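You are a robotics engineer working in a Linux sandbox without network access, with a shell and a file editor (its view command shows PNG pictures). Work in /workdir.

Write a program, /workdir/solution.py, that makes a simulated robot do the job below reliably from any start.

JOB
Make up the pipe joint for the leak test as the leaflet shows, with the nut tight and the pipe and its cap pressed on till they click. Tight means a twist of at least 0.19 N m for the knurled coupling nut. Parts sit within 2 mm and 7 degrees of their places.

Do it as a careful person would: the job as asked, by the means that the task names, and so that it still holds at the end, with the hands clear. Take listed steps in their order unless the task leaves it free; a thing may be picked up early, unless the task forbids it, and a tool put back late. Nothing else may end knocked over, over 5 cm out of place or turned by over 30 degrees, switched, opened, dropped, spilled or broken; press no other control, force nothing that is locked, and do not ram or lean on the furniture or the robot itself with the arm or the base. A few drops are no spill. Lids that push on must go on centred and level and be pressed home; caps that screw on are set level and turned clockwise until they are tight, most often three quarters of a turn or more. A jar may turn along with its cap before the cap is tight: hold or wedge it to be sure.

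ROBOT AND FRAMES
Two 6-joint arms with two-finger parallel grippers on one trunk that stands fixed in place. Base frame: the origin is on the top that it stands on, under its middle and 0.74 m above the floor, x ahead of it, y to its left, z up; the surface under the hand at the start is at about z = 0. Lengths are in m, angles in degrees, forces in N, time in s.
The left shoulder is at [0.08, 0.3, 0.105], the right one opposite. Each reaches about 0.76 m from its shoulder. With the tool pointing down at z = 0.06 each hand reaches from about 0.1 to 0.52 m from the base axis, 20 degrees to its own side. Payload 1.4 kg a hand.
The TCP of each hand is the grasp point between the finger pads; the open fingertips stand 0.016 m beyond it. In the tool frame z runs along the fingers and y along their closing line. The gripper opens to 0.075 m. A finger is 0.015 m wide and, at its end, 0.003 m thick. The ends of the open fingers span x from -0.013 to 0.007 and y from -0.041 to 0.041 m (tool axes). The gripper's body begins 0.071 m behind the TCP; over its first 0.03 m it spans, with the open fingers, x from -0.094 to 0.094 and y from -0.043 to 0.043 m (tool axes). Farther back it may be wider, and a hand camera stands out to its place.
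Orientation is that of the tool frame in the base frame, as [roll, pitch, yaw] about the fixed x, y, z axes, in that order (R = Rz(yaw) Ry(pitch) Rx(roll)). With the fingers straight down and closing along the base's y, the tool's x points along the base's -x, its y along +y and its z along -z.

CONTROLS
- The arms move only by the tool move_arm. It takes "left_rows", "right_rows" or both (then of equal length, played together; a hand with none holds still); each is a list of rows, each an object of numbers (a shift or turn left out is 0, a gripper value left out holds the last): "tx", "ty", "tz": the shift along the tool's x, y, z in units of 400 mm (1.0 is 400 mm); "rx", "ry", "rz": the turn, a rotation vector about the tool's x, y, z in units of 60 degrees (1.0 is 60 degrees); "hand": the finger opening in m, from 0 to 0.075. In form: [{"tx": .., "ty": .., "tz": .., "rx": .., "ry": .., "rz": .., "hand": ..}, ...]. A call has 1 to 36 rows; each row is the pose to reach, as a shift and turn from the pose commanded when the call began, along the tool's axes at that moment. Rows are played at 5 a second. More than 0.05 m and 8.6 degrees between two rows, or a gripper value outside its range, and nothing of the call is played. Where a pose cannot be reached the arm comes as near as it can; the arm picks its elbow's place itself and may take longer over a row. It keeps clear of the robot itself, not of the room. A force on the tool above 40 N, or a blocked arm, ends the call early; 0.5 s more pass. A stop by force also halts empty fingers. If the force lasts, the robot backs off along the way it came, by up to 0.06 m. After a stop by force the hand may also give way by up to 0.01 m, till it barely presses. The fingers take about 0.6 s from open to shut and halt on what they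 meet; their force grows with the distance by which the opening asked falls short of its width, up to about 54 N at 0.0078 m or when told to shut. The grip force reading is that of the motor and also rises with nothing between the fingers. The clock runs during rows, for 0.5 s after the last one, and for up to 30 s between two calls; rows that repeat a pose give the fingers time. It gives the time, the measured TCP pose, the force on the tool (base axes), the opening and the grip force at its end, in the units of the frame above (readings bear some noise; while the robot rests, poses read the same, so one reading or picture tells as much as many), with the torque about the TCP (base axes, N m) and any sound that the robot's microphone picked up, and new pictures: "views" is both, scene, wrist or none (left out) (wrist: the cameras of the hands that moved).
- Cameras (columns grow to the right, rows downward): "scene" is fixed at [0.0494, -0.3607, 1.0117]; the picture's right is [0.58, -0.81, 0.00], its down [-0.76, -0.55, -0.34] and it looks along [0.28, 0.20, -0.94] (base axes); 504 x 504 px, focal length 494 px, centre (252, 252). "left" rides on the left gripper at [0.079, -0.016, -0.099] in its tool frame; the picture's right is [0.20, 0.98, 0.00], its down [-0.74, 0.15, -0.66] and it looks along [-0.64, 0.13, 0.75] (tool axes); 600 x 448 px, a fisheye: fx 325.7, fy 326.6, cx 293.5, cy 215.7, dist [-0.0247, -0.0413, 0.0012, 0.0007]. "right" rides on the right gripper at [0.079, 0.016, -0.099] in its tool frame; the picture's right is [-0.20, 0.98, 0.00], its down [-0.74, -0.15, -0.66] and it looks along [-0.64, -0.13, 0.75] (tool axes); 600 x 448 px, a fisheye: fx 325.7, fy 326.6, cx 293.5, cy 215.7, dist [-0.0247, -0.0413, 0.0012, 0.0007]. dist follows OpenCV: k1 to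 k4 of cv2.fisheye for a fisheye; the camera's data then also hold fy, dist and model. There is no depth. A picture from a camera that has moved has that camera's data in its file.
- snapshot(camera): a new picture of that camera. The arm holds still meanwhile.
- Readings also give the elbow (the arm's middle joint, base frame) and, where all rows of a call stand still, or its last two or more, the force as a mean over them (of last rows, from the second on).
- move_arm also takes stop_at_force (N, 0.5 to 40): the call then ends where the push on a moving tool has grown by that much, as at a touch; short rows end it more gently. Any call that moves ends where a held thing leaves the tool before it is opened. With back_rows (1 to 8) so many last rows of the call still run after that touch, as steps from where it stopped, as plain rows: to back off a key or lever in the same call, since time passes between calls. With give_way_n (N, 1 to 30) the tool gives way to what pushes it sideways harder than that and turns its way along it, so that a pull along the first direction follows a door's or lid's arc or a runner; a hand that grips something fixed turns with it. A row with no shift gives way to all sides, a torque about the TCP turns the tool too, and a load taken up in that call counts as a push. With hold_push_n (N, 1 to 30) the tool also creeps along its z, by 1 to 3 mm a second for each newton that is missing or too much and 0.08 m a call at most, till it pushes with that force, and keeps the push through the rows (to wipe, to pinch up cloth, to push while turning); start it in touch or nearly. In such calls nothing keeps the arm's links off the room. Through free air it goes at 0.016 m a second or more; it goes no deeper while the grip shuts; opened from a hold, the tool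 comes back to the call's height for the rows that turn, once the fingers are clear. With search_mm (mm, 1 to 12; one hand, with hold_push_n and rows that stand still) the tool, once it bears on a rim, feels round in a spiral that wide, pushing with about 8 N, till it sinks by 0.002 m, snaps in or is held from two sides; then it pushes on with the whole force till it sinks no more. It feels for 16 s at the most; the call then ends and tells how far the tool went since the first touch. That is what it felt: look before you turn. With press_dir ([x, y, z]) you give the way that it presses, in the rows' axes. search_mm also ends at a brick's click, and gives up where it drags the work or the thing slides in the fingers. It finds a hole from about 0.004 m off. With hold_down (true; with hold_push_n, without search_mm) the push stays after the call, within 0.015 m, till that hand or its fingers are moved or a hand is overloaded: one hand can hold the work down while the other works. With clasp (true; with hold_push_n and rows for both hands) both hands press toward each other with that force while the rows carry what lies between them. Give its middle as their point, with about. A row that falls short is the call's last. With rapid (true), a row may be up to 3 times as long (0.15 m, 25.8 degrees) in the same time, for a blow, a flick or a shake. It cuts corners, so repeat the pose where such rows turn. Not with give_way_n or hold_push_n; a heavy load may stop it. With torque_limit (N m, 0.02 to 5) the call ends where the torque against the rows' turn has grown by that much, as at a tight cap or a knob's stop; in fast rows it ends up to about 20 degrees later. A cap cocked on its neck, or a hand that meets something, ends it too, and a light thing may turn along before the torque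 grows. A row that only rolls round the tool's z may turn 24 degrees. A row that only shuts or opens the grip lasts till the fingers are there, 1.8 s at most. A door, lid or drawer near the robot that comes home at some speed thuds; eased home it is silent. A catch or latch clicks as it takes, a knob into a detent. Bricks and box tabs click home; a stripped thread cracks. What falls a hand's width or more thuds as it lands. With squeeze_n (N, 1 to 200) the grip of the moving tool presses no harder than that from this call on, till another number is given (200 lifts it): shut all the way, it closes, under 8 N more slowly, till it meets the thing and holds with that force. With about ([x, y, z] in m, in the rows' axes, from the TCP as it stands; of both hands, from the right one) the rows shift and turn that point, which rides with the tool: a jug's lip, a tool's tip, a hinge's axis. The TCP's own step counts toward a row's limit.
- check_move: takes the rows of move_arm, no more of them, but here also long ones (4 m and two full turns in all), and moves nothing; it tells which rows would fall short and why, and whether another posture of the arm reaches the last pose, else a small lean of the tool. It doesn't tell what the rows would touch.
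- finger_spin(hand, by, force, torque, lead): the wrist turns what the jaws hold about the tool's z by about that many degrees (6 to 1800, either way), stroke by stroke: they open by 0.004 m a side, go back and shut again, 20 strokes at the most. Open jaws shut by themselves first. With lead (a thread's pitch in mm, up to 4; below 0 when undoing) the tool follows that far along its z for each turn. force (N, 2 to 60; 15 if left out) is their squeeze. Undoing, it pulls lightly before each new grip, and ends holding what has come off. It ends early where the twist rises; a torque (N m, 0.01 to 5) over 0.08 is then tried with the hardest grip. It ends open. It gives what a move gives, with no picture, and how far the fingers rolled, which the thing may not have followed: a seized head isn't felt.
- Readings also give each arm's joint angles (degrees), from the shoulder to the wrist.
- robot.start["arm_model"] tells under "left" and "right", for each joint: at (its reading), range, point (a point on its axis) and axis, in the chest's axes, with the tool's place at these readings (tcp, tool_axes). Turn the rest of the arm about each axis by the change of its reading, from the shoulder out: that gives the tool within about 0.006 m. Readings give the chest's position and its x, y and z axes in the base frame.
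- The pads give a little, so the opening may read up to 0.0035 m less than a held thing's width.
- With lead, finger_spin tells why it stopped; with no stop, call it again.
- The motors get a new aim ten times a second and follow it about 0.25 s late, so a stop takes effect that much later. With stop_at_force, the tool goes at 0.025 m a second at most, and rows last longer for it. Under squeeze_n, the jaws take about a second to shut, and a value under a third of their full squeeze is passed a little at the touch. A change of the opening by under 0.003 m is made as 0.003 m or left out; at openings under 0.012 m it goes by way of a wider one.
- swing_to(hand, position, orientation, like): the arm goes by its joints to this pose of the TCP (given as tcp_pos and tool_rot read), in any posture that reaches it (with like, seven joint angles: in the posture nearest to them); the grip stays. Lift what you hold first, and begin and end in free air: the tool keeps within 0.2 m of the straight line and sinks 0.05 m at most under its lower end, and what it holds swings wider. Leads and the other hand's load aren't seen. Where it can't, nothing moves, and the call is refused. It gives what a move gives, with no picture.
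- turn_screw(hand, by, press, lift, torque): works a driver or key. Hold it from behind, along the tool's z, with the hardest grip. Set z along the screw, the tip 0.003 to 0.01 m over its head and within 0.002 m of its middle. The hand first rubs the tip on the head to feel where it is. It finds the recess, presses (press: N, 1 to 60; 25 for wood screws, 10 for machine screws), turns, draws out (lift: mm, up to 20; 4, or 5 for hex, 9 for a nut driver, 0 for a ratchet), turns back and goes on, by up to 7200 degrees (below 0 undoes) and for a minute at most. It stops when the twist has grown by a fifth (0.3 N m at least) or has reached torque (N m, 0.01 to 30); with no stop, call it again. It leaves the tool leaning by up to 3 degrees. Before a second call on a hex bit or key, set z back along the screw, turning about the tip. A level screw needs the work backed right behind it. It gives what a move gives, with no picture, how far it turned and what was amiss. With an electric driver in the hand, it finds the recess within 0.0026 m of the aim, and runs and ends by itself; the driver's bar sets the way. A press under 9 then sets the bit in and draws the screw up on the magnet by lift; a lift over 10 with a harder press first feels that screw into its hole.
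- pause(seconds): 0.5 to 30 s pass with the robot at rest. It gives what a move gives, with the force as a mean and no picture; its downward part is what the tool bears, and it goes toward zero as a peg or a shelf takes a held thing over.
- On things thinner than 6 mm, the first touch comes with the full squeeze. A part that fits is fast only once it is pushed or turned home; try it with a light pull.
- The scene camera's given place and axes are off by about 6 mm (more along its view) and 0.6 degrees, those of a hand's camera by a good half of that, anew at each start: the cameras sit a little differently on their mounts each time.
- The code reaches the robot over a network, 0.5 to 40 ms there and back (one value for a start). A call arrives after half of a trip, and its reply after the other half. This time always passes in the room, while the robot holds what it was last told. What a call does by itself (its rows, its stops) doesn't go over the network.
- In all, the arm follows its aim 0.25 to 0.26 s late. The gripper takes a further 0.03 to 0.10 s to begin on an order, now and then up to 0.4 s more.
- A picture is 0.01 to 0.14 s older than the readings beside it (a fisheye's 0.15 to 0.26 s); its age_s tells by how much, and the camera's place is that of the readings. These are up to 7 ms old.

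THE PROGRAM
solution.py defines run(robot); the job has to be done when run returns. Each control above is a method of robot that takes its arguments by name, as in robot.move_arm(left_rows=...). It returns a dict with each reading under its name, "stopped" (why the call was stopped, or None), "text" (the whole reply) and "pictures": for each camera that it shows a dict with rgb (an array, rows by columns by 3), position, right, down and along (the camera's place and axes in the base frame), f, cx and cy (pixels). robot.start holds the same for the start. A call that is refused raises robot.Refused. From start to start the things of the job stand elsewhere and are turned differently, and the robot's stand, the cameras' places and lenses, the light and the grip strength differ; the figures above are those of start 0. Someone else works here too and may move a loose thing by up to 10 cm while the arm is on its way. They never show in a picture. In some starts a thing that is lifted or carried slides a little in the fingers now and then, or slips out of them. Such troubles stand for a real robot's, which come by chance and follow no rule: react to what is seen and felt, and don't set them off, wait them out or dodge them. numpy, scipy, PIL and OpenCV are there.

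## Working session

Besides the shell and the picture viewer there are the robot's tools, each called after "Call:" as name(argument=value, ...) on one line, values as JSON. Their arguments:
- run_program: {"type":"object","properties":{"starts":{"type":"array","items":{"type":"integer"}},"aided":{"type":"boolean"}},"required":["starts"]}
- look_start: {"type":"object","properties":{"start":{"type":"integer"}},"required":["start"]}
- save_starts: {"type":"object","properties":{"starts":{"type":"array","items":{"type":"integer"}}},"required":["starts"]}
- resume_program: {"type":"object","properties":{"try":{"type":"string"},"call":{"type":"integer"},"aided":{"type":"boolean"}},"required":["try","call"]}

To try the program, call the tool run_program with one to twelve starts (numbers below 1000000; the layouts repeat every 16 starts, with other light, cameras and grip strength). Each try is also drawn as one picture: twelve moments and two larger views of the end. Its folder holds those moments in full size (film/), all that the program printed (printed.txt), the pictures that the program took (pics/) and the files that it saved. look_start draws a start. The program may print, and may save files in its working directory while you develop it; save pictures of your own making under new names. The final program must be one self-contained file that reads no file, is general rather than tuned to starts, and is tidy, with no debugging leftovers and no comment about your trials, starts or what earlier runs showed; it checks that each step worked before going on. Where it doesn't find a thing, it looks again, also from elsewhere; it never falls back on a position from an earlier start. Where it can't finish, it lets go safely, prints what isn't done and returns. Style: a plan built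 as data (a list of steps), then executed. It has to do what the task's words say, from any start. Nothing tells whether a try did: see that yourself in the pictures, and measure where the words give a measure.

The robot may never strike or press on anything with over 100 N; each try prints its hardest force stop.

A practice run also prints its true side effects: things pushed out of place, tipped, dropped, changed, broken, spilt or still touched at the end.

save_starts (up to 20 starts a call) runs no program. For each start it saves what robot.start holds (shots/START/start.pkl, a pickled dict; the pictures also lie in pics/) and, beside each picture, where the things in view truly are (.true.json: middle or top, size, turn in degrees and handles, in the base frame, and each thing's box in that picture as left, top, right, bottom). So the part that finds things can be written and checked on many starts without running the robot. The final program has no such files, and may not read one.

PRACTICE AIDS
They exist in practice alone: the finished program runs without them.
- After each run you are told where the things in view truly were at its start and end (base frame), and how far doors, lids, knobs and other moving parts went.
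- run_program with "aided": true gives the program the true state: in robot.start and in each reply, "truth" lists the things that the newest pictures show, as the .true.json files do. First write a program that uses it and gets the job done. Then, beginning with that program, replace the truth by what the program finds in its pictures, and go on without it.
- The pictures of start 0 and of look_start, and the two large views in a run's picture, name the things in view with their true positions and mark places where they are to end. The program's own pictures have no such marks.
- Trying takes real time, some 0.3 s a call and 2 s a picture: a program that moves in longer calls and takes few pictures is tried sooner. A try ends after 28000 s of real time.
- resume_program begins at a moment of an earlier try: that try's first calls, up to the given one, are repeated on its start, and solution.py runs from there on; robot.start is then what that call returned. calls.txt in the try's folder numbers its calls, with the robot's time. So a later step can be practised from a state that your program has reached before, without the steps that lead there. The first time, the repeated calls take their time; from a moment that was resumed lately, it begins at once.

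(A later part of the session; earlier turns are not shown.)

```bash
cd /workdir; cat src/a_head.py src/b_shapes.py
```

```text
"""Makes up the pipe joint with the right hand, guided by that hand's camera.

Known shapes are fitted to the edges in each picture; one least-squares fit over all pictures gives both
the things' poses and the arm's errors. PLAN, at the end, lists the steps.
"""
import re
from collections import Counter, namedtuple

import cv2
import numpy as np
from scipy import ndimage
from scipy.spatial.transform import Rotation

MM = 0.001
DEG = np.pi / 180
UP = np.array([0.0, 0.0, 1.0])


# ---------------------------------------------------------------- geometry

def unit(v):
    v = np.asarray(v, float)
    return v / np.maximum(np.linalg.norm(v, axis=-1, keepdims=True), 1e-12)


def turn(vector):
    return cv2.Rodrigues(np.array(vector, float))[0]


def rotvec(R):
    sine = np.array([R[2, 1] - R[1, 2], R[0, 2] - R[2, 0], R[1, 0] - R[0, 1]]) / 2
    size, cosine = np.linalg.norm(sine), (np.trace(R) - 1) / 2
    if cosine < -0.99:
        return Rotation.from_matrix(R).as_rotvec()
    return sine * np.arctan2(size, cosine) / max(size, 1e-12)


def angle_between(a, b):
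    return float(np.degrees(np.arccos(np.clip(unit(a) @ unit(b), -1, 1))))


def aligning(a, b):
    """The shortest turn that takes direction a to direction b."""
    return turn(unit(np.cross(a, b)) * np.radians(angle_between(a, b)))


class Pose:
    """A place p and a turn R."""

    def __init__(self, p=(0, 0, 0), R=None):
        self.p = np.array(p, float)
        self.R = np.eye(3) if R is None else np.array(R, float)

    def __matmul__(self, other):
        return Pose(self.R @ other.p + self.p, self.R @ other.R)

    def __call__(self, points):
        return np.asarray(points, float) @ self.R.T + self.p

    def inv(self):
        return Pose(-self.R.T @ self.p, self.R.T)

    def moved(self, step):
        """Shifted by step[:3] and turned about its own origin by step[3:], in the outer axes."""
        return Pose(self.p + step[:3], turn(step[3:]) @ self.R)

    def shifted(self, shift):
        return Pose(self.p + shift, self.R)

    def minus(self, other):
        return np.concatenate([self.p - other.p, rotvec(self.R @ other.R.T)])

    @property
    def axis(self):
        return self.R[:, 2]


def hinge(point, vector):
    """A turn by a rotation vector about a point."""
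    R = turn(vector)
    return Pose(point - R @ point, R)


def lever(arm):
    """Takes a small shift and turn of one point to those of a point that lies arm away on the same body."""
    x, y, z = arm
    matrix = np.eye(6)
    matrix[:3, 3:] = [[0, z, -y], [-z, 0, x], [y, -x, 0]]
    return matrix


def twice(R):
    matrix = np.zeros((6, 6))
    matrix[:3, :3] = matrix[3:, 3:] = R
    return matrix


def circle(radius, height, count):
    phi = np.linspace(0, 2 * np.pi, count, endpoint=False)
    return np.c_[radius * np.cos(phi), radius * np.sin(phi), np.full(count, height)]


def slant(pose):
    return angle_between(pose.axis, UP)


def spread(across, up, tilt, yaw=0.001):
    """Standard deviations, given in mm and degrees, for the six ways that a thing may lie off."""
    return np.r_[np.array([across, across, up]) * MM, np.array([tilt, tilt, yaw]) * DEG]


# ---------------------------------------------------------------- shapes

# Colour channels; each reads higher on its material than on what surrounds it.
LIGHT, DARK, RED, BLUE, BRASS = range(5)
CHANNELS = np.array([[0.30, 0.50, 0.20], [-0.30, -0.50, -0.20], [0.9, -0.6, -0.3],
                     [-0.7, 0.0, 0.7], [0.5, 0.3, -0.8]], np.float32)
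GAMMAS = np.array([2.1, 2.1, 1.6, 1.6, 1.6], np.float32)
CONTRAST = np.array([0.03, 0.03, 0.05, 0.05, 0.04])
PLATE_CURVES = 1000
SIGHT = 0.5


class Edges:
    """Edge points, the way along each, the way into its stronger side, its channel and its curve."""
    FIELDS = ("point", "along", "inward", "channel", "curve", "tag")

    def __init__(self, *values):
        for name, value in zip(self.FIELDS, values):
            setattr(self, name, np.asarray(value))

    def __getitem__(self, keep):
        return Edges(*(getattr(self, name)[keep] for name in self.FIELDS))

    def __len__(self):
        return len(self.point)

    @staticmethod
    def join(parts):
        return Edges(*(np.concatenate([getattr(e, name) for e in parts]) for name in Edges.FIELDS))

    def placed(self, pose):
        return Edges(pose(self.point), self.along @ pose.R.T, self.inward @ pose.R.T,
                     self.channel, self.curve, self.tag)


class Turned:
    """A solid of revolution about z, from a closed profile that runs up its outer wall.

    A corner is (radius, height, marks) in mm. Its marks say what to look for in a picture:
    o  its circle where that is an outline,     h  the same, as the lit rim of a dark hole,
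    c  its circle where it is a crease,         s  the outline of the wall up to the next corner,
    b  its circle as the foot of a brass stud,  n  circle and wall are of brass.
    """

    def __init__(self, channel, corners):
        self.channel = channel
        self.marks = [c[2] for c in corners]
        self.set_profile(np.array([c[:2] for c in corners], float) * MM)

    def set_profile(self, rz):
        self.rz = rz
        self.run = unit(np.roll(rz, -1, 0) - rz)
        self.normal = np.c_[self.run[:, 1], -self.run[:, 0]]
        self.radius, self.height = rz[:, 0].max(), rz[:, 1].max()

    def span(self, pose):
        """The heights of its lowest and its highest point at that pose."""
        along, across = pose.p[2] + self.rz[:, 1] * pose.axis[2], self.rz[:, 0] * np.hypot(*pose.axis[:2])
        return (along - across).min(), (along + across).max()

    def stances(self, slants):
        """Poses in which it rests on the ground, with its middle over the origin and its axis at these slants."""
        turns = [turn(yaw * DEG * UP) @ turn([0, angle * DEG, 0])
                 for angle in slants for yaw in range(0, 360 if angle % 180 else 1, 15)]
        poses = [Pose(-R[:, 2] * self.height / 2, R) for R in turns]
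        return [pose.shifted(-self.span(pose)[0] * UP) for pose in poses]

    def edges(self, eye, spacing):
        parts = []
        for i, marks in enumerate(self.marks):
            channel = BRASS if "n" in marks else self.channel
            if set(marks) & set("ohcb"):
                parts.append(self._circle(i, marks, channel, eye, spacing))
            if "s" in marks:
                parts += self._wall(i, channel, eye, spacing)
        found = Edges.join(parts)
        return found[~self.hides(found.point + 0.15 * MM * found.tag[:, 3:], eye)]

    def _circle(self, i, marks, channel, eye, spacing):
        r, z = self.rz[i]
        phi = np.linspace(0, 2 * np.pi, max(12, int(2 * np.pi * r / spacing)), endpoint=False)
        out = np.c_[np.cos(phi), np.sin(phi), 0 * phi]

        def spun(v):
            return v[0] * out + v[1] * UP

        point = spun((r, z))
        view = unit(eye - point)
        before, after = ((spun(self.normal[k]) * view).sum(1) for k in (i - 1, i))
        crease = (before > 0) & (after > 0)
        outline = before * after < 0
        after_is_lit = self.normal[i, 1] > self.normal[i - 1, 1]
        if "b" in marks:
            keep, use_after, channels = crease, crease, np.full(len(phi), BRASS)
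        else:
            keep = (outline & bool(set(marks) & set("oh"))) | (crease & ("c" in marks))
            use_after = np.where(crease, after_is_lit, after > 0)
            channels = np.where(crease | ("h" in marks), LIGHT, channel)
        inward = np.where(use_after[:, None], spun(self.run[i]), -spun(self.run[i - 1]))
        lift = spun(unit(self.normal[i] + self.normal[i - 1]))
        tag = np.c_[np.full(len(phi), i), 0 * phi, phi, lift]
        return Edges(point, np.cross(UP, out), inward, channels, 4 * i + crease, tag)[keep]

    def _wall(self, i, channel, eye, spacing):
        a, b = self.rz[i], self.rz[(i + 1) % len(self.rz)]
        nr, nz = self.normal[i]
        reach = nr * np.hypot(eye[0], eye[1])
        lean = nr * a[0] + nz * (a[1] - eye[2])
        if abs(lean) >= abs(reach):
            return []
        count = max(1, int(np.linalg.norm(b - a) / spacing))
        share = (np.arange(count) + 0.5) / count
        rz = a + share[:, None] * (b - a)
        parts = []
        for side in (0, 1):
            phi = np.arctan2(eye[1], eye[0]) + (2 * side - 1) * np.arccos(lean / reach)
            out = np.array([np.cos(phi), np.sin(phi), 0])
            one = np.ones((count, 1))
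            normal = one * (nr * out + nz * UP)
            parts.append(Edges(rz[:, :1] * out + rz[:, 1:] * UP, one * (self.run[i, 0] * out + self.run[i, 1] * UP),
                               -normal, np.full(count, channel), np.full(count, 4 * i + 2 + side),
                               np.c_[one * i, share, one * phi, normal]))
        return parts

    def hides(self, points, eye):
        """Which of the points have this solid between them and the eye."""
        d = eye - points
        hit = np.zeros(len(points), bool)
        dd, pd, pp = (d[:, :2] ** 2).sum(1), (points[:, :2] * d[:, :2]).sum(1), (points[:, :2] ** 2).sum(1)
        with np.errstate(divide="ignore", invalid="ignore"):
            for (r0, z0), (r1, z1) in zip(self.rz, np.roll(self.rz, -1, 0)):
                if abs(z1 - z0) < 1e-5:
                    s = (z0 - points[:, 2]) / d[:, 2]
                    r2 = pp + s * (2 * pd + s * dd)
                    hit |= (s > 0) & (s < 1) & (r2 >= min(r0, r1) ** 2) & (r2 <= max(r0, r1) ** 2)
                elif max(r0, r1) > 0:
                    k = (r1 - r0) / (z1 - z0)
                    e, f = r0 + k * (points[:, 2] - z0), k * d[:, 2]
                    a, b = dd - f * f, pd - e * f
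                    root = np.sqrt(b * b - a * (pp - e * e))
                    for s in ((root - b) / a, (-root - b) / a):
                        z = points[:, 2] + s * d[:, 2]
                        hit |= (s > 0) & (s < 1) & (z >= min(z0, z1)) & (z <= max(z0, z1))
        return hit


class Plate:
    """A flat box that lies on the table; sizes in mm."""

    def __init__(self, length, width, height, channel):
        self.half = np.array([length, width]) * MM / 2
        self.height, self.channel = height * MM, channel
        self.radius = float(np.linalg.norm(self.half))

    def edges(self, eye, spacing):
        parts = []
        for i, out in enumerate(np.array([[1.0, 0, 0], [0, 1, 0], [-1, 0, 0], [0, -1, 0]])):
            along = np.cross(UP, out)
            depth, span = self.half[i % 2], self.half[1 - i % 2] - 3 * MM
            s = np.linspace(-span, span, max(4, int(span / spacing)))[:, None]
            one = np.ones_like(s)
            facing = (eye @ out - depth) / np.linalg.norm(eye - depth * out)
            if not -0.02 < facing < 0.12:
                near = facing > 0
                line = (depth + (0 if near else 0.3 * MM)) * out + s * along + self.height * UP
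                parts.append(Edges(line, one * along, -one * out, np.full(len(s), LIGHT if near else self.channel),
                                   np.full(len(s), PLATE_CURVES + i), np.c_[one * i, s, one * 0, one * out]))
        return Edges.join(parts)

    def hides(self, points, eye):
        return np.zeros(len(points), bool)


class Stand:
    """The fitting on its plate."""

    def __init__(self, plate, fitting):
        self.plate, self.fitting = plate, fitting
        self.radius, self.height = plate.radius, fitting.height

    def edges(self, eye, spacing):
        plate = self.plate.edges(eye, spacing)
        return Edges.join([plate[~self.fitting.hides(plate.point, eye)], self.fitting.edges(eye, spacing)])

    def hides(self, points, eye):
        return self.fitting.hides(points, eye)


class Fingertips:
    """The outlines of the two wide open fingertips as the hand's own camera sees them; mm in the tool frame."""

    def __init__(self, *outlines):
        parts = []
        for n, corners in enumerate(np.array(o) * MM for o in outlines):
            for i, (a, b) in enumerate(zip(corners[:-1], corners[1:])):
                count = max(1, int(np.linalg.norm((b - a)[1:]) / MM))
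                points = a + (np.arange(count)[:, None] + 0.5) / count * (b - a)
                along = np.tile(unit(b - a), (count, 1))
                parts.append(Edges(points, along, np.cross(points - MOUNT.p, along), np.full(count, DARK),
                                   np.full(count, 10 * n + i), np.zeros((count, 6))))
        self.all = Edges.join(parts)
        self.radius = self.height = 0.04

    def edges(self, eye, spacing):
        return self.all

    def hides(self, points, eye):
        return np.zeros(len(points), bool)


def torus(middle, half_width, half_height, lift):
    a = np.linspace(0, 2 * np.pi, 16, endpoint=False) + np.pi / 16
    return [(middle + half_width * np.cos(t), lift + half_height * np.sin(t), "os") for t in a]


MOUNT = Pose(np.array([79.5, 16.3, -98.2]) * MM, turn([-0.5148, -0.6325, 1.6896]))
FINGER_HULLS = [np.array(h) * MM for h in (
    [(7, 0, 17), (7, 3, 17), (-3, 0, 19), (-13, 0, 14), (-33, 0, -12), (7, 9, -12), (7, 0, -12)],
    [(7, 0, -11), (7, 9, -11), (-33, 0, -11), (-48, 0, -35), (-48, 0, -70), (8, 0, -70), (8, 29, -65), (6, 29, -46)])]
LEFT_TIP = [(5.6, -43.67, 0.8), (5.6, -40.56, 18.5), (4.6, -37.92, 18.45), (-1.35, -37.5, 18.0),
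            (-5.26, -37.5, 17.2), (-9.83, -37.5, 12.8)]
RIGHT_TIP = [(-11.4, 38.8, 23.9), (-1.4, 38.42, 22.5), (4.6, 38.07, 19.85), (5.6, 40.36, 18.8), (5.6, 43.88, -1.3)]
FITTING = Turned(DARK, [(0, 21, ""), (26, 21, ""), (26, 33, ""), (19.3, 33, "s"), (20.1, 68, ""), (21.6, 68, "s"),
                        (21.1, 85, "oc"), (17.8, 84.4, "hc"), (17.5, 66, ""), (13, 66, ""), (13, 40, ""), (0, 40, "")])
SHAPES = {
    "fingertips": Fingertips(LEFT_TIP, RIGHT_TIP),
    "stand": Stand(Plate(127.6, 127.6, 21.7, LIGHT), FITTING),
    "fitting": FITTING,
    "board": Plate(168.9, 188.9, 7.6, DARK),
    "pipe": Turned(BLUE, [(10.5, 0.5, ""), (12.6, 0.5, "os"), (12.6, 119.9, "o"), (10.9, 120.3, "hc")]),
    "seal": Turned(RED, torus(14.9, 1.9, 2.4, 3.0)),
    "thrust ring": Turned(DARK, [(13.1, 0.7, "o"), (16.75, 0.7, "os"), (16.85, 11.95, "oc"), (13.1, 11.5, "oc")]),
    "grip ring": Turned(LIGHT, [(12.7, 0.3, ""), (17.2, 0.3, "os"), (17.2, 3.4, "os"), (15.35, 13, "o"),
                                (12.7, 13, "hc")]),
    "liner": Turned(BRASS, [(7.2, 0.7, ""), (9.5, 0.7, "os"), (9.85, 25, ""), (12.2, 25, "s"), (12.2, 27, "o"),
                            (7.2, 27.1, "hc")]),
    "nut": Turned(BLUE, [(21.5, 0.5, ""), (27, 0.5, "os"), (27.2, 33.6, "os"), (19.7, 42, "o"), (13.5, 42, "hc"),
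                         (13.5, 38, ""), (21.5, 28, "")]),
    "cap": Turned(DARK, [(13, 0, ""), (19.3, 0, "os"), (19.45, 31.1, "oc"), (16.4, 33.9, "o"), (4.8, 34.2, "bns"),
                         (4.1, 45.4, "on"), (0, 45.4, ""), (0, 28, ""), (13, 28, "")]),
}
```

```bash
cd /workdir; cat src/c_vision.py src/d_belief.py
```

```text
# ---------------------------------------------------------------- pictures

class Thing:
    """A shape at a pose: in the base frame, or in the tool frame while it is held.

    It was expected at its first pose, give or take doubt (six standard deviations, in the frame about).
    """

    def __init__(self, kind, pose, doubt=spread(0.001, 0.001, 0.001), held=False, about=None):
        self.kind, self.shape, self.held = kind, SHAPES[kind], held
        self.pose = self.expected = pose
        about = about or Pose(pose.p)
        self.firmness = twice(about.R.T) @ lever(about.p - pose.p) / np.asarray(doubt)[:, None]
        self.match = self.support = 0.0

    def at(self, pose):
        return Thing(self.kind, pose)

    def may_hide(self, other, eye):
        if isinstance(self.shape, (Plate, Fingertips)):
            return False
        middles = [t.pose(t.shape.height / 2 * UP) - eye for t in (self, other)]
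        sizes = [np.hypot(t.shape.radius, t.shape.height / 2) / np.linalg.norm(m) for t, m in zip((self, other), middles)]
        return angle_between(*middles) * DEG < np.arcsin(np.minimum(sizes, 1)).sum()

    def hides(self, points, eye):
        back = self.pose.inv()
        return self.shape.hides(back(points), back(eye))


class View:
    """One picture, its lens and the pose of its camera (x right, y down, z along the view)."""

    def __init__(self, picture):
        self.rgb = np.asarray(picture["rgb"])
        axes = np.array([picture["right"], picture["down"], picture["along"]], float).T
        self.pose = Pose(picture["position"], Rotation.from_matrix(axes).as_matrix())
        self.focal = np.array([picture["f"], picture.get("fy", picture["f"])], float)
        self.centre = np.array([picture["cx"], picture["cy"]], float)
        self.dist = np.array(picture["dist"], float) if picture.get("model") == "fisheye" else None
        self.size = np.array(self.rgb.shape[1::-1])
        v, u = np.indices(self.rgb.shape[:2])
        self.rim = (np.hypot(u - self.centre[0], v - self.centre[1]) > 285).astype(np.uint8)
        self.hand, self.blind = np.zeros_like(self.rim), self.rim
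        self.maps, self._gradients = self._channel_maps(), {}

    def _channel_maps(self):
        """The picture, white-balanced and levelled on its bright greys, in each colour channel."""
        rgb = self.rgb.astype(np.float32)
        sample = rgb[::4, ::4].reshape(-1, 3)
        sample = sample[sample.max(1) < 250]
        level = sample.mean(1)
        white = np.median(sample[level >= np.percentile(level, 65)], 0)
        self.colour = (rgb / white * (white.mean() / max(white.mean(), 150.0))).astype(np.float32)
        return np.stack([self.colour ** g @ w for w, g in zip(CHANNELS, GAMMAS)], -1)

    def _bend(self, theta):
        t2, k = theta * theta, self.dist
        return 1 + t2 * (k[0] + t2 * (k[1] + t2 * (k[2] + t2 * k[3])))

    def pixels(self, local):
        if self.dist is None:
            return local[..., :2] / np.maximum(local[..., 2:], 1e-6) * self.focal + self.centre
        r = np.maximum(np.hypot(local[..., 0], local[..., 1]), 1e-12)
        theta = np.minimum(np.arctan2(r, local[..., 2]), 1.4)
        return local[..., :2] * (theta * self._bend(theta) / r)[..., None] * self.focal + self.centre

    def project(self, points):
        return self.pixels((np.asarray(points, float) - self.pose.p) @ self.pose.R)

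    def rays(self, uv):
        m = (np.asarray(uv, float) - self.centre) / self.focal
        if self.dist is None:
            return unit(np.concatenate([m, np.ones_like(m[..., :1])], -1)) @ self.pose.R.T
        d = np.maximum(np.linalg.norm(m, axis=-1, keepdims=True), 1e-12)
        theta = d
        for _ in range(10):
            theta = np.minimum(d / self._bend(theta), 1.4)
        return np.concatenate([m * np.sin(theta) / d, np.cos(theta)], -1) @ self.pose.R.T

    def on_level(self, uv, z):
        rays = self.rays(uv)
        return self.pose.p + rays * (z - self.pose.p[2]) / np.minimum(rays[..., 2:], -1e-3)

    def blind_to_hand(self, opening, mount):
        """Marks the pixels that the gripper covers."""
        self.hand = np.zeros_like(self.rim)
        for side in (-1, 1):
            for hull in FINGER_HULLS:
                corners = (hull + [0, opening / 2, 0]) * [1, side, 1]
                pixels = np.round(self.pixels(mount.inv()(corners))).astype(np.int32)
                cv2.fillConvexPoly(self.hand, cv2.convexHull(pixels), 1)
        self.hand[int(self.centre[1]) + 120:] = 1
        self.hand = cv2.dilate(self.hand, np.ones((13, 13), np.uint8))
        self.blind = self.rim | self.hand

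    def shows(self, uv, margin=3):
        inside = ((uv >= margin) & (uv <= self.size - 1 - margin)).all(-1)
        at = np.clip(np.round(uv), 0, self.size - 1).astype(int)
        return inside & (self.blind[at[..., 1], at[..., 0]] == 0)

    def read(self, uv, channel):
        """Interpolated values at uv (points, samples, 2), each point in its own channel."""
        x = np.clip(uv[..., 0], 0, self.size[0] - 1.001)
        y = np.clip(uv[..., 1], 0, self.size[1] - 1.001)
        i, j = x.astype(int), y.astype(int)
        x, y, c, m = x - i, y - j, channel[:, None], self.maps
        return (m[j, i, c] * (1 - x) + m[j, i + 1, c] * x) * (1 - y) + (m[j + 1, i, c] * (1 - x) + m[j + 1, i + 1, c] * x) * y

    def tone(self, pose, radius, height):
        """The brightness of the darker part of a circle about a pose's axis."""
        uv = self.project(pose(circle(radius, height, 48)))
        uv = np.round(uv[self.shows(uv)]).astype(int)
        return float(np.percentile(self.colour[uv[:, 1], uv[:, 0]].mean(1), 30)) if len(uv) else 1.0

    def outline(self, thing, others=(), spacing_px=3.0):
        """The edges of a thing that the camera can see, their pixels and their inward normals."""
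        eye = self.pose.p
        spacing = spacing_px * np.linalg.norm(thing.pose.p - eye) / self.focal[0]
        edges = thing.shape.edges(thing.pose.inv()(eye), spacing).placed(thing.pose)
        uv = self.project(edges.point)
        keep = self.shows(uv)
        edges, uv = edges[keep], uv[keep]
        along = unit(self.project(edges.point + 1e-4 * edges.along) - uv)
        normal = np.c_[-along[:, 1], along[:, 0]]
        normal *= np.sign(((self.project(edges.point + 1e-4 * edges.inward) - uv) * normal).sum(1))[:, None]
        keep = np.ones(len(uv), bool)
        for other in others:
            if other is not thing and len(uv) and other.may_hide(thing, eye):
                keep &= ~other.hides(edges.point + 0.3 * MM * unit(eye - edges.point), eye)
        return edges[keep], uv[keep], normal[keep]

    def slopes(self, edges, uv, normal, reach):
        """How steeply each point's channel rises along its normal, pooled with its neighbours on the curve."""
        offsets = np.arange(-reach - 2, reach + 2.01, 0.5)
        line = uv[:, None] + offsets[:, None] * normal[:, None]
        side = np.c_[-normal[:, 1], normal[:, 0]][:, None]
        values = sum(self.read(line + k * side, edges.channel) for k in (-1, 0, 1)) / 3
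        slope = 2 * ndimage.gaussian_filter1d(values, 1.6, axis=1, order=1, mode="nearest")
        gamma = GAMMAS[edges.channel]
        light = self.read(line[:, ::2], np.full(len(uv), LIGHT)).mean(1) ** (1 / GAMMAS[LIGHT])
        slope *= self.shows(line, 1) / (gamma * np.maximum(light, 0.15) ** (gamma - 1))[:, None]
        joined = ((np.diff(edges.curve) == 0) & (np.linalg.norm(np.diff(uv, axis=0), axis=1) < 15))[:, None]
        pooled, count = slope.copy(), np.ones((len(uv), 1))
        pooled[1:] += 0.6 * joined * slope[:-1]
        pooled[:-1] += 0.6 * joined * slope[1:]
        count[1:] += 0.6 * joined
        count[:-1] += 0.6 * joined
        return offsets[3:-3], (pooled / count)[:, 3:-3]

    def find_edges(self, edges, uv, normal, reach):
        """For each point, how far along its normal the real edge lies, and how well that shows (0 to 1)."""
        offsets, slope = self.slopes(edges, uv, normal, reach)
        left, mid, right = slope[:, :-2], slope[:, 1:-1], slope[:, 2:]
        peaks = np.where((mid >= left) & (mid > right) & (mid > 0), mid, 0)
        best = np.argmax(peaks * np.exp(-0.5 * (offsets[1:-1] / (0.7 * reach)) ** 2), 1)
        rows = np.arange(len(uv))
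        a, b, c = left[rows, best], mid[rows, best], right[rows, best]
        shift = offsets[1:-1][best] + 0.25 * np.clip((a - c) / np.minimum(a - 2 * b + c, -1e-9), -1, 1)
        return shift, np.clip((peaks[rows, best] - 0.003) / 0.02, 0, 1)

    def shift_rates(self, points, normal):
        """Pixels along the normal for each metre that a point moves along x, y and z."""
        uv = self.project(points)
        return np.stack([((self.project(points + 1e-5 * e) - uv) * normal).sum(1) / 1e-5 for e in np.eye(3)], 1)

    def sight(self, thing, others, reach, held=False):
        """Measures a thing against its edges: (pose in the camera's frame, firmness, firmness times the shift seen).

        Sets the thing's match (the share of its visible outline that lies on an edge) and support (in points).
        """
        self.blind = self.rim if held else self.rim | self.hand
        edges, uv, normal = self.outline(thing, others)
        thing.match = thing.support = 0.0
        if len(uv) < 10:
            return None
        shift, weight = self.find_edges(edges, uv, normal, reach)
        rates = self.shift_rates(edges.point, normal)
        J = np.c_[rates @ self.pose.R, np.cross(edges.point - thing.pose.p, rates) @ self.pose.R]
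        curves, index = np.unique(edges.curve, return_inverse=True)
        member = np.eye(len(curves))[index]
        scale = np.linalg.norm(rates, axis=1) @ member / member.sum(0)
        bias = np.hypot(0.2, scale * np.where(curves >= PLATE_CURVES, 0.35 * MM, 0.1 * MM))
        J = np.c_[J, member]
        loose = reach / scale.mean() * np.r_[np.ones(3), np.full(3, 1 / max(thing.shape.radius, thing.shape.height))]
        prior = np.diag(np.r_[loose, bias] ** -2.0)
        step = np.zeros(J.shape[1])
        for _ in range(4):
            w = weight / (1 + ((shift - J @ step) / (reach / 3)) ** 2) / (0.35 * reach) ** 2
            H, g = J.T @ (J * w[:, None]), J.T @ (w * shift)
            step = np.linalg.solve(H + prior, g)
        thing.support = float((np.minimum(2 * weight, 1) * (np.abs(shift) < 1.2)).sum())
        thing.match = thing.support / len(uv)
        gain = np.linalg.solve((H + prior)[6:, 6:], np.c_[H[6:, :6], g[6:]])
        values, vectors = np.linalg.eigh(H[:6, :6] - H[:6, 6:] @ gain[:, :6])
        root = np.sqrt(np.maximum(values, 1e-6))
        target = vectors.T @ (g[:6] - H[:6, 6:] @ gain[:, 6]) / root * (values > 1e-3)
        return self.pose.inv() @ thing.pose, root[:, None] * vectors.T, target

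    def gradients(self, blur):
        """Each channel's slope along the columns and rows, blurred and taken against the light there."""
        if blur not in self._gradients:
            maps = cv2.GaussianBlur(self.maps, (0, 0), blur)
            light = np.maximum(maps[..., LIGHT:LIGHT + 1], 1e-6) ** (1 / GAMMAS[LIGHT])
            level = GAMMAS * np.maximum(light, 0.15) ** (GAMMAS - 1) / (blur * (1 - (self.rim | self.hand))[..., None] + 1e-9)
            self._gradients[blur] = [np.gradient(maps, axis=axis) / level for axis in (1, 0)]
        return self._gradients[blur]

    def scan(self, kind, middle, radius, height, stances, blur, others, count=4):
        """Of all stances within radius of middle, the poses whose outlines follow the picture's edges best."""
        self.blind = self.rim | self.hand
        along_u, along_v = self.gradients(blur)
        cell, found = 0.04, []
        cells = cell * np.arange(-np.ceil(radius / cell - 0.5), np.ceil(radius / cell - 0.5) + 0.5)
        for x, y in ((x, y) for x in cells for y in cells if np.hypot(x, y) < radius + 0.7 * cell):
            place = np.array([middle[0] + x, middle[1] + y, height])
            distance = np.linalg.norm(place - self.pose.p)
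            if distance > SIGHT or not self.shows(self.project(place), -40):
                continue
            steps = np.linspace(-cell / 2, cell / 2, int(cell * self.focal[0] / distance / blur) + 2)
            shifts = np.stack(np.meshgrid(steps, steps), -1).reshape(-1, 2)
            for pose in (stance.shifted(place) for stance in stances):
                edges, uv, normal = self.outline(Thing(kind, pose), others, 2 + 2 * blur)
                if len(uv) < 8:
                    continue
                rates = np.stack([(self.project(edges.point + MM * e) - uv) / MM for e in np.eye(3)[:2]])
                at = np.clip(np.round(uv + np.tensordot(shifts, rates, 1)), 0, self.size - 1).astype(int)
                where = at[..., 1], at[..., 0], edges.channel
                slope = along_u[where] * normal[:, 0] + along_v[where] * normal[:, 1]
                score = np.clip(slope / CONTRAST[edges.channel], -0.5, 1).sum(1) / (len(uv) + 12)
                found.append((score.max(), pose.shifted(np.r_[shifts[score.argmax()], 0])))
        best = []
        for _, pose in sorted(found, key=lambda f: -f[0]):
            if len(best) < count and all(np.linalg.norm(pose.minus(b) * np.repeat([1, 0.03], 3)) > 0.008 for b in best):
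                best.append(pose)
        return best

    def dark_plate(self, plate, middle, radius):
        """The pose near middle at which a plate best covers what is dark, with light table around it."""
        self.blind = self.rim | self.hand
        cell = 0.005
        steps = cell * np.arange(-round(radius / cell), round(radius / cell) + 1)
        ground = np.stack(np.meshgrid(steps + middle[0], steps + middle[1], plate.height), -1)[:, :, 0]
        uv = self.project(ground)
        at = np.clip(np.round(uv), 0, self.size - 1).astype(int)
        light = cv2.blur(self.colour.mean(2), (3, 3))[at[..., 1], at[..., 0]]
        shown = self.shows(uv) & (np.linalg.norm(ground - self.pose.p, axis=-1) < SIGHT)
        dark = shown * np.clip((0.78 - light / np.percentile(np.r_[light[shown], 1], 70)) / 0.08, -1, 1)
        patch = np.stack(np.meshgrid(*[cell * np.arange(-32, 33)] * 2), -1)
        scores = []
        for R in (turn(yaw * DEG * UP) for yaw in range(0, 180, 4)):
            outside = (np.abs(patch @ R[:2, :2]) - plate.half).max(-1)
            kernel = (outside < 0) - 2.0 * ((outside > 0) & (outside < 0.025))
            score = cv2.filter2D(dark, -1, kernel, borderType=cv2.BORDER_CONSTANT)
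            scores.append((score.max(), Pose(ground.reshape(-1, 3)[score.argmax()] * [1, 1, 0], R)))
        return max(scores, key=lambda entry: entry[0])[1]

    def refine(self, thing, reaches, others=()):
        """Draws one thing onto the edges with the camera held fixed."""
        for reach in reaches:
            sighting = self.sight(thing, others, reach, thing.held)
            if sighting is None:
                return
            A = np.vstack([sighting[1] @ twice(self.pose.R.T), thing.firmness])
            b = np.r_[sighting[2], thing.firmness @ thing.expected.minus(thing.pose)]
            thing.pose = thing.pose.moved(np.linalg.lstsq(A, b, rcond=None)[0])


# ---------------------------------------------------------------- where the hand and the things truly are

JOINTS = [0, 1, 3, 4, 5, 6]
# With its elbow straighter than this, the arm sways.
LEAST_BEND = 48 * DEG
# What lies between the readings and the truth: each joint's offset, its sag under gravity (per N m)
# and its play; the base's shift and lean; the camera's shift and turn on its mount.
ERROR_MEAN = np.r_[np.zeros(6), np.array([0, 0.1, 0.07, 0.4, 0.2, 0]) * DEG,
                   np.array([-0.15, -0.06, -0.06, -0.08, -0.08, -0.08]) * DEG,
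                   np.array([0, 0, -5]) * MM, np.array([0, -0.8, 0]) * DEG, np.zeros(6)]
ERROR_DOUBT = np.r_[np.array([0.001, 1.2, 1.2, 4, 3, 4]) * DEG, np.array([0.001, 0.1, 0.1, 0.4, 0.3, 0.001]) * DEG,
                    np.full(6, 0.12 * DEG), spread(0.001, 5, 0.5), spread(3, 3, 0.35, 0.35)]
ERRORS = len(ERROR_MEAN)
SLACK = spread(0.5, 0.5, 0.15, 0.15)


class Chain:
    """The arm's six joints as its model gives them."""

    def __init__(self, model, chest):
        self.at, self.range = (np.radians(model[key])[JOINTS] for key in ("at", "range"))
        self.range[2, 0] = LEAST_BEND
        self.points = np.array(model["point"])[JOINTS] + chest
        self.axes = unit(np.array(model["axis"])[JOINTS])
        self.tool = Pose(np.array(model["tcp"]) + chest, Rotation.from_matrix(np.array(model["tool_axes"]).T).as_matrix())

    def frames(self, q):
        """A point on each joint's axis, the axes, and the tool."""
        link, points, axes = Pose(), [], []
        for point, axis, angle in zip(self.points, self.axes, q - self.at):
            points.append(link(point))
            axes.append(link.R @ axis)
            link = link @ hinge(point, axis * angle)
        return np.array(points), np.array(axes), link @ self.tool

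    def solve(self, goal, q, margin=2 * DEG):
        """Joint angles near q that put the tool at goal, and by how much (m) they miss; the turn gives way first."""
        weight = np.r_[1, 1, 1, 0.02, 0.02, 0.02]
        low, high = self.range[:, 0] + margin, self.range[:, 1] - margin
        for _ in range(30):
            points, axes, tool = self.frames(q)
            miss = goal.minus(tool)
            rates, free = joint_rates(points, axes, tool.p) * weight[:, None], np.ones(6, bool)
            for _ in range(2):
                used = rates * free
                step = np.linalg.solve(used.T @ used + 1e-6 * np.eye(6), used.T @ (weight * miss))
                free &= ~((q <= low) & (step < 0) | (q >= high) & (step > 0))
            before, q = q, np.clip(q + step / max(1, np.abs(step).max() / 0.3), low, high)
            if np.abs(q - before).max() < 2e-5:
                break
        return q, float(np.linalg.norm(miss * [1, 1, 1, 0.15, 0.15, 0.15]))


def joint_rates(points, axes, at):
    return np.hstack([np.cross(axes, at - points), axes]).T


class Posture:
    """The arm at joint angles q, with the tool as it is read and the side of its play that each joint leans on."""

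    def __init__(self, chain, q, lean, tool=None):
        self.q, self.lean = q, lean
        self.points, self.axes, modelled = chain.frames(q)
        self.tool = tool or modelled
        p = self.points
        centres = np.array([p[0], (p[1] + p[2]) / 2, (p[2] + p[3]) / 2, p[4], p[5], modelled([-0.04, 0, -0.09])])
        weights = -9.81 * np.array([0, 1.5, 1.0, 0.45, 0.4, 0.6])[:, None] * UP
        gravity = [np.cross(centres[i:] - p[i], weights[i:]).sum(0) @ self.axes[i] for i in range(6)]
        self.bends = np.hstack([np.eye(6), np.diag(gravity), np.diag(lean)])

    def error(self, errors):
        """Takes the tool as it is read to where it truly is."""
        total = Pose(errors[18:21], turn(errors[21:24]))
        for point, axis, angle in zip(self.points, self.axes, self.bends @ errors[:18]):
            total = total @ hinge(point, axis * angle)
        return total


class Shot:
    """What one picture told: for each thing, its pose in the camera's frame and how firmly that is known."""

    def __init__(self, posture, slack_doubt):
        self.posture, self.slack_doubt = posture, slack_doubt
        self.slack = np.zeros(6)
        self.sightings = {}


class Belief:
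    """A least-squares fit of the arm's errors and the things' poses to all pictures so far."""

    def __init__(self, mount):
        self.given_mount = mount
        self.errors = ERROR_MEAN.copy()
        self.shots, self.things = [], []
        self.covariance, self.slot = np.diag(ERROR_DOUBT ** 2), {}

    @property
    def mount(self):
        return self.given_mount.moved(self.errors[24:])

    def tool_of(self, shot):
        return (shot.posture.error(self.errors) @ shot.posture.tool).moved(shot.slack)

    def doubt(self, thing):
        i = self.slot.get(thing)
        return np.full(6, np.inf) if i is None else np.sqrt(np.diag(self.covariance)[i:i + 6])

    def _terms(self, shot, robust):
        """The shot's rows of the fit: the columns they use, their rates (slack last) and their misses."""
        tool, posture = self.tool_of(shot), shot.posture
        camera = tool @ self.mount
        rates = np.zeros((6, ERRORS + 6))
        rates[:, :18] = joint_rates(posture.points, posture.axes, posture.tool(self.mount.p)) @ posture.bends
        rates[:, 18:24] = lever(camera.p)
        rates[:, 24:ERRORS] = twice(tool.R)
        rates[:, ERRORS:] = lever(camera.p - tool.p)
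        in_hand = np.zeros_like(rates)
        in_hand[:, 24:ERRORS] = np.eye(6)
        things = [thing for thing in shot.sightings if thing in self.slot]
        A, b = np.zeros((6 * len(things) + 6, ERRORS + 6 * len(things) + 6)), []
        for k, thing in enumerate(things):
            seen, firmness, target = shot.sightings[thing]
            eye, eye_rates = (self.mount, in_hand) if thing.held else (camera, rates)
            miss = target - firmness @ (eye.inv() @ thing.pose).minus(seen)
            weight = (1 + miss @ miss / 16) ** -0.5 if robust else 1
            own = weight * firmness @ twice(eye.R.T)
            through_eye = -own @ lever(thing.pose.p - eye.p) @ eye_rates
            rows = slice(6 * k, 6 * k + 6)
            A[rows, :ERRORS], A[rows, -6:] = through_eye[:, :ERRORS], through_eye[:, ERRORS:]
            A[rows, ERRORS + 6 * k:ERRORS + 6 * k + 6] = own
            b.append(weight * miss)
        A[-6:, -6:] = np.diag(1 / shot.slack_doubt)
        columns = np.concatenate([np.arange(ERRORS)] + [self.slot[thing] + np.arange(6) for thing in things])
        return columns, A, np.concatenate(b + [-shot.slack / shot.slack_doubt])

    def _add(self, H, g, shot, robust):
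        """Adds the shot to the normal equations with its slack eliminated; returns how to get that back."""
        columns, A, b = self._terms(shot, robust)
        N, n = A.T @ A, A.T @ b
        gain = np.linalg.solve(N[-6:, -6:], np.c_[N[-6:, :-6], n[-6:]])
        H[np.ix_(columns, columns)] += N[:-6, :-6] - N[:-6, -6:] @ gain[:, :-1]
        g[columns] += n[:-6] - N[:-6, -6:] @ gain[:, -1]
        return lambda step: gain[:, -1] - gain[:, :-1] @ step[columns]

    def _past(self):
        self.slot = {thing: ERRORS + 6 * k for k, thing in enumerate(self.things)}
        size = ERRORS + 6 * len(self.things)
        H, g = np.zeros((size, size)), np.zeros(size)
        H[:ERRORS, :ERRORS] = np.diag(ERROR_DOUBT ** -2.0)
        g[:ERRORS] = (ERROR_MEAN - self.errors) / ERROR_DOUBT ** 2
        for thing, i in self.slot.items():
            block = thing.firmness.T @ thing.firmness
            H[i:i + 6, i:i + 6] = block
            g[i:i + 6] = block @ thing.expected.minus(thing.pose)
        return H, g, [(shot, self._add(H, g, shot, True)) for shot in self.shots]

    def _step(self, step):
        self.errors = self.errors + step[:ERRORS]
        for thing, i in self.slot.items():
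            thing.pose = thing.pose.moved(step[i:i + 6])

    def settle(self, rounds=1):
        for _ in range(rounds):
            H, g, slacks = self._past()
            self.covariance = np.linalg.inv(H)
            step = self.covariance @ g
            self._step(step)
            for shot, slack_step in slacks:
                shot.slack = shot.slack + slack_step(step)

    def in_view(self, shot, view, things):
        """Sets the view's camera, and returns a stand-in for each thing at its place in the base frame."""
        tool = self.tool_of(shot)
        view.pose = tool @ self.mount
        return {thing: thing.at(tool @ thing.pose if thing.held else thing.pose) for thing in things}

    def fit(self, shot, view, things, reaches, hiding=()):
        """Draws the things' outlines onto the picture's edges, seeking these over ever fewer pixels."""
        if shot in self.shots:
            self.shots.remove(shot)
        self.things += [thing for thing in things if thing not in self.things]
        past, pull, _ = self._past()
        for reach in reaches:
            placed = self.in_view(shot, view, list(things) + list(hiding))
            shot.sightings = {}
            for thing in things:
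                narrow = thing.held and thing.kind != "fingertips"
                sighting = view.sight(placed[thing], placed.values(), min(reach, 3) if narrow else reach, thing.held)
                thing.match, thing.support = placed[thing].match, placed[thing].support
                if sighting and (reach > 3 or thing.match > 0.3):
                    shot.sightings[thing] = sighting
            H, g = past.copy(), pull.copy()
            slack_step = self._add(H, g, shot, False)
            step = np.linalg.solve(H, g)
            pull = pull - past @ step
            self._step(step)
            shot.slack = shot.slack + slack_step(step)
        self.shots.append(shot)
        self.settle()
        self.in_view(shot, view, ())

    def forget(self, thing):
        if thing in self.things:
            self.things.remove(thing)
            self.settle()
```

```bash
cd /workdir; cat src/e_hand.py src/f_scene.py
```

```text
# ---------------------------------------------------------------- moving the hand

WIDE = 0.075
ROW_SHIFT, ROW_TURN = 0.4, 60 * DEG
# How far each joint trails its command against friction.
FRICTION = np.array([0.25, 0.3, 0.4, 0.4, 0.35, 0.3]) * DEG
# The most that one move adds to the reckoned lag of the tool behind its command.
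LAG_STEP = spread(1, 1, 0.4, 0.4)
STIFFNESS = np.array([80.0, 80, 80, 10, 10, 10])


class Trouble(Exception):
    """A step that did not work."""


def facing(heading, tilt):
    """The tool's turn with the fingers down, leaning outward by tilt along a heading (degrees)."""
    return turn(heading * DEG * UP) @ turn([0, -tilt * DEG, 0]) @ np.diag([-1.0, 1, -1])


def bend(force):
    """How far the tool is bent up beyond what the readings tell, when it bears down with that force."""
    return 0.8 * MM * np.clip(force / 8, 0, 3) ** 2


def between(a, b, step, turn_step=6 * DEG):
    """Poses in even steps from a (left out) to b."""
    change = b.minus(a)
    count = int(max(1, np.ceil(np.linalg.norm(change[:3]) / step), np.ceil(np.linalg.norm(change[3:]) / turn_step)))
    return [a.moved(change * k / count) for k in range(1, count + 1)]


class Hand:
    """The right hand, moved in true base coordinates."""

    def __init__(self, robot):
        self.robot = robot
        self.chain = Chain(robot.start["arm_model"]["right"], np.array(robot.start["chest position"]))
        self.q, self.lean, self.lag, self.sounds = None, np.zeros(6), np.zeros(6), ""
        self.note(robot.start)
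        self.command = self.read
        self.belief = Belief(self.read.inv() @ View(robot.start["pictures"]["right"]).pose)

    def note(self, reply):
        q = np.radians(reply["right_joint angles"])[JOINTS]
        if self.q is not None:
            self.lean = np.clip(self.lean + (q - self.q) / (0.25 * DEG), -1, 1)
        self.q = q
        self.read = Pose(reply["right_tcp_pos"], Rotation.from_euler("xyz", reply["right_tool_rot"], degrees=True).as_matrix())
        self.force, self.torque = np.array(reply["right_ft_force"]), np.array(reply["right_ft_torque"])
        self.opening, self.squeeze, self.text = reply["right_opening"], reply["right_gripper_force"], reply.get("text", "")
        self.fell_short = re.search(r"out of reach.*?row (\d+)", self.text)
        self.stopped = bool(reply.get("stopped") or self.fell_short)
        self.sounds += " ".join(line for line in self.text.splitlines() if line.startswith("heard"))

    def call(self, control, **arguments):
        self.note(getattr(self.robot, control)(**arguments))

    def error(self, posture):
        """Takes a read pose to the true one; near the last picture, also by what only that picture showed."""
        error = posture.error(self.belief.errors)
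        if not self.belief.shots:
            return error
        last = self.belief.shots[-1]
        nearness = np.exp(-np.sum((posture.tool.minus(last.posture.tool) / np.repeat([0.08, 0.35], 3)) ** 2))
        return (error @ posture.tool).moved(nearness * last.slack) @ posture.tool.inv()

    @property
    def tool(self):
        return self.error(Posture(self.chain, self.q, self.lean, self.read)) @ self.read

    def reading_at(self, goal, q=None, margin=2 * DEG):
        """What the pose will read with the tool truly at goal, the joint angles there, and how far they miss."""
        q = self.q if q is None else q
        read, miss = goal, 0.0
        for _ in range(3):
            read = self.error(Posture(self.chain, q, self.lean, read)).inv() @ goal
            q, miss = self.chain.solve(read, q, margin)
        return read, q, miss

    def heading_of(self, place):
        return float(np.degrees(np.arctan2(*(place - self.chain.points[0])[1::-1])))

    def play(self, poses, opening=None, **options):
        """Commands a run of read poses, one to a row."""
        poses = [pose for a, b in zip([self.command] + poses, poses) for pose in between(a, b, 0.045, 8.2 * DEG)]
        for first in range(0, len(poses), 36):
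            rows, batch = [], poses[first:first + 36]
            for pose in batch:
                local = self.command.inv() @ pose
                values = np.r_[local.p / ROW_SHIFT, rotvec(local.R) / ROW_TURN]
                rows.append(dict(zip(("tx", "ty", "tz", "rx", "ry", "rz"), values.tolist())))
                if opening is not None:
                    rows[-1]["hand"] = float(np.clip(opening, 0, WIDE))
            self.call("move_arm", right_rows=rows, **options)
            if self.stopped:
                pressing = self.fell_short and self.force[2] > 5
                self.command = batch[int(self.fell_short[1]) - 1] if pressing else self.read
                break
            self.command = batch[-1]

    def path(self, goals, step, force=0.0):
        """Read poses along straight lines through true poses, each as near as the joints allow."""
        poses, q, corner = [], self.q, self.command
        for goal in goals:
            rest = self.reading_at(goal, q)[0].shifted((bend(self.force[2]) - bend(force)) * UP)
            line = between(corner, self.loaded(rest, force), step)
            corner = line[-1]
            for pose in line:
                q, miss = self.chain.solve(pose, q)
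                poses.append(pose if miss < 0.1 * MM else self.chain.frames(q)[2])
        return poses, q

    def move(self, *goals, step=0.035, rest=1, **options):
        """Goes in straight lines through true poses, and rests for so many rows at the last."""
        poses, _ = self.path(goals, step)
        self.play(poses + poses[-1:] * rest, **options)

    def ease(self, *goals, step=0.003, shake=3.0, steady=(0, 0, 0.01), free=True, force=0.0, **options):
        """Like move, but shakes the joints out of their friction on the way, about a steady point of the tool."""
        poses, q = self.path(goals, step, force)
        points, axes, tool = self.chain.frames(q)
        patterns = FRICTION * (1 - 2 * np.indices([2] * 6).reshape(6, -1).T)[:32]
        quietest = patterns[np.linalg.norm(patterns @ joint_rates(points, axes, tool(steady))[:3].T, axis=1).argmin()]
        twitch = shake * joint_rates(points, axes, tool.p) @ quietest
        sizes = np.r_[np.ones(len(poses)), 1, 0.8, 0.65, 0.5, 0.35, 0.2, 0, 0]
        sizes[-2::-2] *= -1
        poses += poses[-1:] * 8
        self.play([pose.moved(twitch * size - self.lag * (force == 0)) for pose, size in zip(poses, sizes)], **options)
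        if free and not self.stopped:
            change = np.clip(0.4 * (self.read.minus(self.command) - self.lag), -LAG_STEP, LAG_STEP)
            self.lag = np.clip(self.lag + change, -6 * LAG_STEP, 6 * LAG_STEP)

    def loaded(self, rest, force):
        """The command under which the tool stays at the read pose rest and bears down with that force."""
        q, _ = self.chain.solve(rest, self.q, 0)
        points, axes, tool = self.chain.frames(q)
        return self.chain.frames(q - force * joint_rates(points, axes, tool.p)[2] / STIFFNESS)[2] if force else rest

    def grip(self, opening, rows=4, **options):
        self.play([self.command] * rows, opening, **options)

    def holds(self, width):
        return self.opening > width - 0.007

    @property
    def clicked(self):
        return "snap" in self.sounds or "click" in self.sounds

    def shot(self):
        """A picture from where the hand comes to rest, and a Shot to hold what it shows."""
        for _ in range(8):
            before = self.read
            self.call("pause", seconds=0.5)
            if np.linalg.norm(self.read.minus(before) * [1, 1, 1, 0.1, 0.1, 0.1]) < 0.5 * MM:
                break
        view = View(self.robot.snapshot(camera="right")["pictures"]["right"])
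        posture = Posture(self.chain, self.q, self.lean, view.pose @ self.belief.given_mount.inv())
        shot = Shot(posture, SLACK * (1 + bend(self.force[2]) / MM))
        shot.slack[2] = bend(self.force[2])
        view.blind_to_hand(self.opening, self.belief.mount)
        self.belief.in_view(shot, view, ())
        return shot, view


# ---------------------------------------------------------------- finding the things

REACHES = (12, 8, 5, 3, 2, 2)
RING_SEATS = np.array([[x, y, 0] for x in (-40, 40) for y in (-45, 45)]) * MM
LEAST_MATCH = {"stand": 0.55, "thrust ring": 0.45}
# The slants (degrees) at which a part may come to rest after a fall.
FALLEN = {"pipe": (90,), "thrust ring": (90,), "grip ring": (90, 180), "nut": (90, 180), "liner": (90, 180),
          "cap": (90, 140)}


class Scene:
    """The things by name, kept in step with the pictures."""

    def __init__(self, hand):
        self.hand, self.belief = hand, hand.belief
        self.things = {}
        self.fingertips = Thing("fingertips", Pose(), held=True)
        self.shot = self.view = None

    def __getitem__(self, name):
        return self.things[name]

    def __contains__(self, name):
        return name in self.things

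    def put(self, name, thing):
        self.drop(name)
        self.things[name] = thing
        return thing

    def drop(self, name):
        """Forgets where a thing is; what earlier pictures of it tell about the arm is kept."""
        thing = self.things.pop(name, None)
        if thing in self.belief.things and sum(thing in shot.sightings for shot in self.belief.shots) < 2:
            self.belief.things.remove(thing)

    def loosen(self, names, doubt):
        for name in names:
            if name in self and not self[name].held:
                self.put(name, Thing(self[name].kind, self[name].pose, doubt))

    def pose_of(self, name):
        thing = self.things[name]
        return self.hand.tool @ thing.pose if thing.held else thing.pose

    def look(self, held=False):
        """Takes a picture and fits the things to it; a held thing only if asked to."""
        self.shot, self.view = self.hand.shot()
        self.refit(REACHES, held)

    def refit(self, reaches, held=False):
        things = [thing for thing in self.things.values() if held or not thing.held]
        hiding = [thing for thing in self.things.values() if thing not in things]
        self.belief.fit(self.shot, self.view, things + [self.fingertips] * (self.hand.opening > WIDE - MM), reaches, hiding)

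    def sees(self, name):
        """Whether the last picture shows the thing where it is thought to be."""
        return name in self and self[name].match > 0.45 and self[name].support > 15

    def posts(self, but=None):
        """What stands about, as rows of x, y, radius and top."""
        rows = []
        for name, thing in self.things.items():
            place = thing.pose.p
            if name == but or thing.held:
                continue
            if name == "stand":
                rows += [(*place[:2], FITTING.radius, FITTING.height), (*place[:2], 0.08, thing.shape.plate.height)]
            elif name == "ring board":
                rows += [(*seat[:2], 0.0155, 0.024) for seat in thing.pose(RING_SEATS)
                         if but not in self or np.linalg.norm((seat - self[but].pose.p)[:2]) > 0.012]
            elif isinstance(thing.shape, Turned):
                rows.append((*place[:2], thing.shape.radius, thing.shape.span(thing.pose)[1]))
        return np.array(rows).reshape(-1, 4)

    def stand_ins(self, but=None):
        placed = self.belief.in_view(self.shot, self.view, self.things.values())
        return [placed[thing] for name, thing in self.things.items() if name != but]

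    def candidates(self, name, kind, middle, radius, height, doubt, stances=(Pose(),)):
        """Fits of a shape near middle in the last picture."""
        others, rough = self.stand_ins(but=name), kind in ("stand", "fitting")
        fits = [Thing(kind, pose, doubt)
                for pose in self.view.scan(kind, middle, radius, height, stances, 4 if rough else 1.5, others)]
        for fit in fits:
            self.view.refine(fit, (14, 10, 7, 5, 3, 2, 2) if rough else (5, 3, 2, 2), others)
        return fits

    def adopt(self, name, fit, pose, doubt):
        """Takes a fit in the last picture for the thing, which is expected at about that pose."""
        thing = self.put(name, Thing(fit.kind, pose, doubt))
        self.belief.things.append(thing)
        self.shot.sightings[thing] = self.view.sight(fit, self.stand_ins(but=name), 2)
        self.belief.settle(3)
        self.refit((4, 3, 2, 2))

    def ahead(self):
        """The middle of the stretch of table that the last picture shows."""
        return self.view.on_level(self.view.centre - [0, 50], 0.0)

    def find(self, name, fallen=False):
        """Seeks a thing all over the last picture; a part that may have fallen also on its side and upside down."""
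        self.drop(name)
        if name == "stand":
            self._find_stand()
        elif name.endswith("board"):
            self._find_board(name)
        else:
            self._find_part(name, FALLEN.get(name, ()) if fallen else ())
        return name in self

    def _find_stand(self):
        stances = [Pose(R=turn(yaw * DEG * UP)) for yaw in range(0, 90, 6)]
        for fitting in ranked(self.candidates("stand", "fitting", self.ahead(), 0.2, 0, spread(30, 20, 5)))[:2]:
            place = fitting.pose.p
            for fit in ranked(self.candidates("stand", "stand", place, 0.01, place[2], spread(30, 20, 5, 10), stances))[:1]:
                if shows_well(fit, 60):
                    return self.adopt("stand", fit, standing(fit.pose, 0), spread(100, 0.3, 0.1, 20))

    def _find_board(self, name):
        fit = Thing("board", self.view.dark_plate(SHAPES["board"], self.ahead(), 0.25), spread(30, 10, 2, 10))
        self.view.refine(fit, (14, 10, 7, 5, 3, 2, 2), self.stand_ins())
        taken = any(np.linalg.norm(thing.pose.p - fit.pose.p) < 0.13 for thing in self.things.values()
                    if thing.kind in ("board", "stand"))
        if fit.match > 0.8 and fit.support > 50 and not taken:
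            self.adopt(name, fit, standing(fit.pose, 0), spread(100, 0.3, 0.1, 20))

    def _find_part(self, name, slants):
        shape = SHAPES[name]
        others = [thing for thing in self.things.values() if thing.kind != "board" and not thing.held]
        fits = self.candidates(name, name, self.ahead(), 0.2, 0.012, spread(20, 6, 0.5))
        if slants:
            fits += self.candidates(name, name, self.ahead(), 0.2, 0.004, spread(20, 6, 6, 8), shape.stances(slants))
        for fit in ranked(fits):
            middle, low = fit.pose(shape.height / 2 * UP), shape.span(fit.pose)[0]
            taken = any(np.linalg.norm((other.pose.p - middle)[:2]) < shape.radius + 0.008 for other in others)
            pale = name == "thrust ring" and self.view.tone(fit.pose, 0.0168, 0.006) > 0.38 * self.view.tone(fit.pose, 0.035, 0)
            if shows_well(fit, 25) and -0.01 < low < 0.032 and not taken and not pale:
                if slant(fit.pose) < 30:
                    return self.adopt(name, fit, standing(fit.pose, 0.012), spread(100, 6, 0.3))
                return self.adopt(name, fit, fit.pose.shifted((0.004 - low) * UP), spread(100, 6, 6, 10))


def standing(pose, height):
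    return Pose(np.r_[pose.p[:2], height], aligning(pose.axis, UP) @ pose.R)


def ranked(fits):
    return sorted(fits, key=lambda fit: -fit.support * fit.match / (fit.support + 15))


def shows_well(thing, support):
    return thing.match > LEAST_MATCH.get(thing.kind, 0.65) and thing.support > support
```

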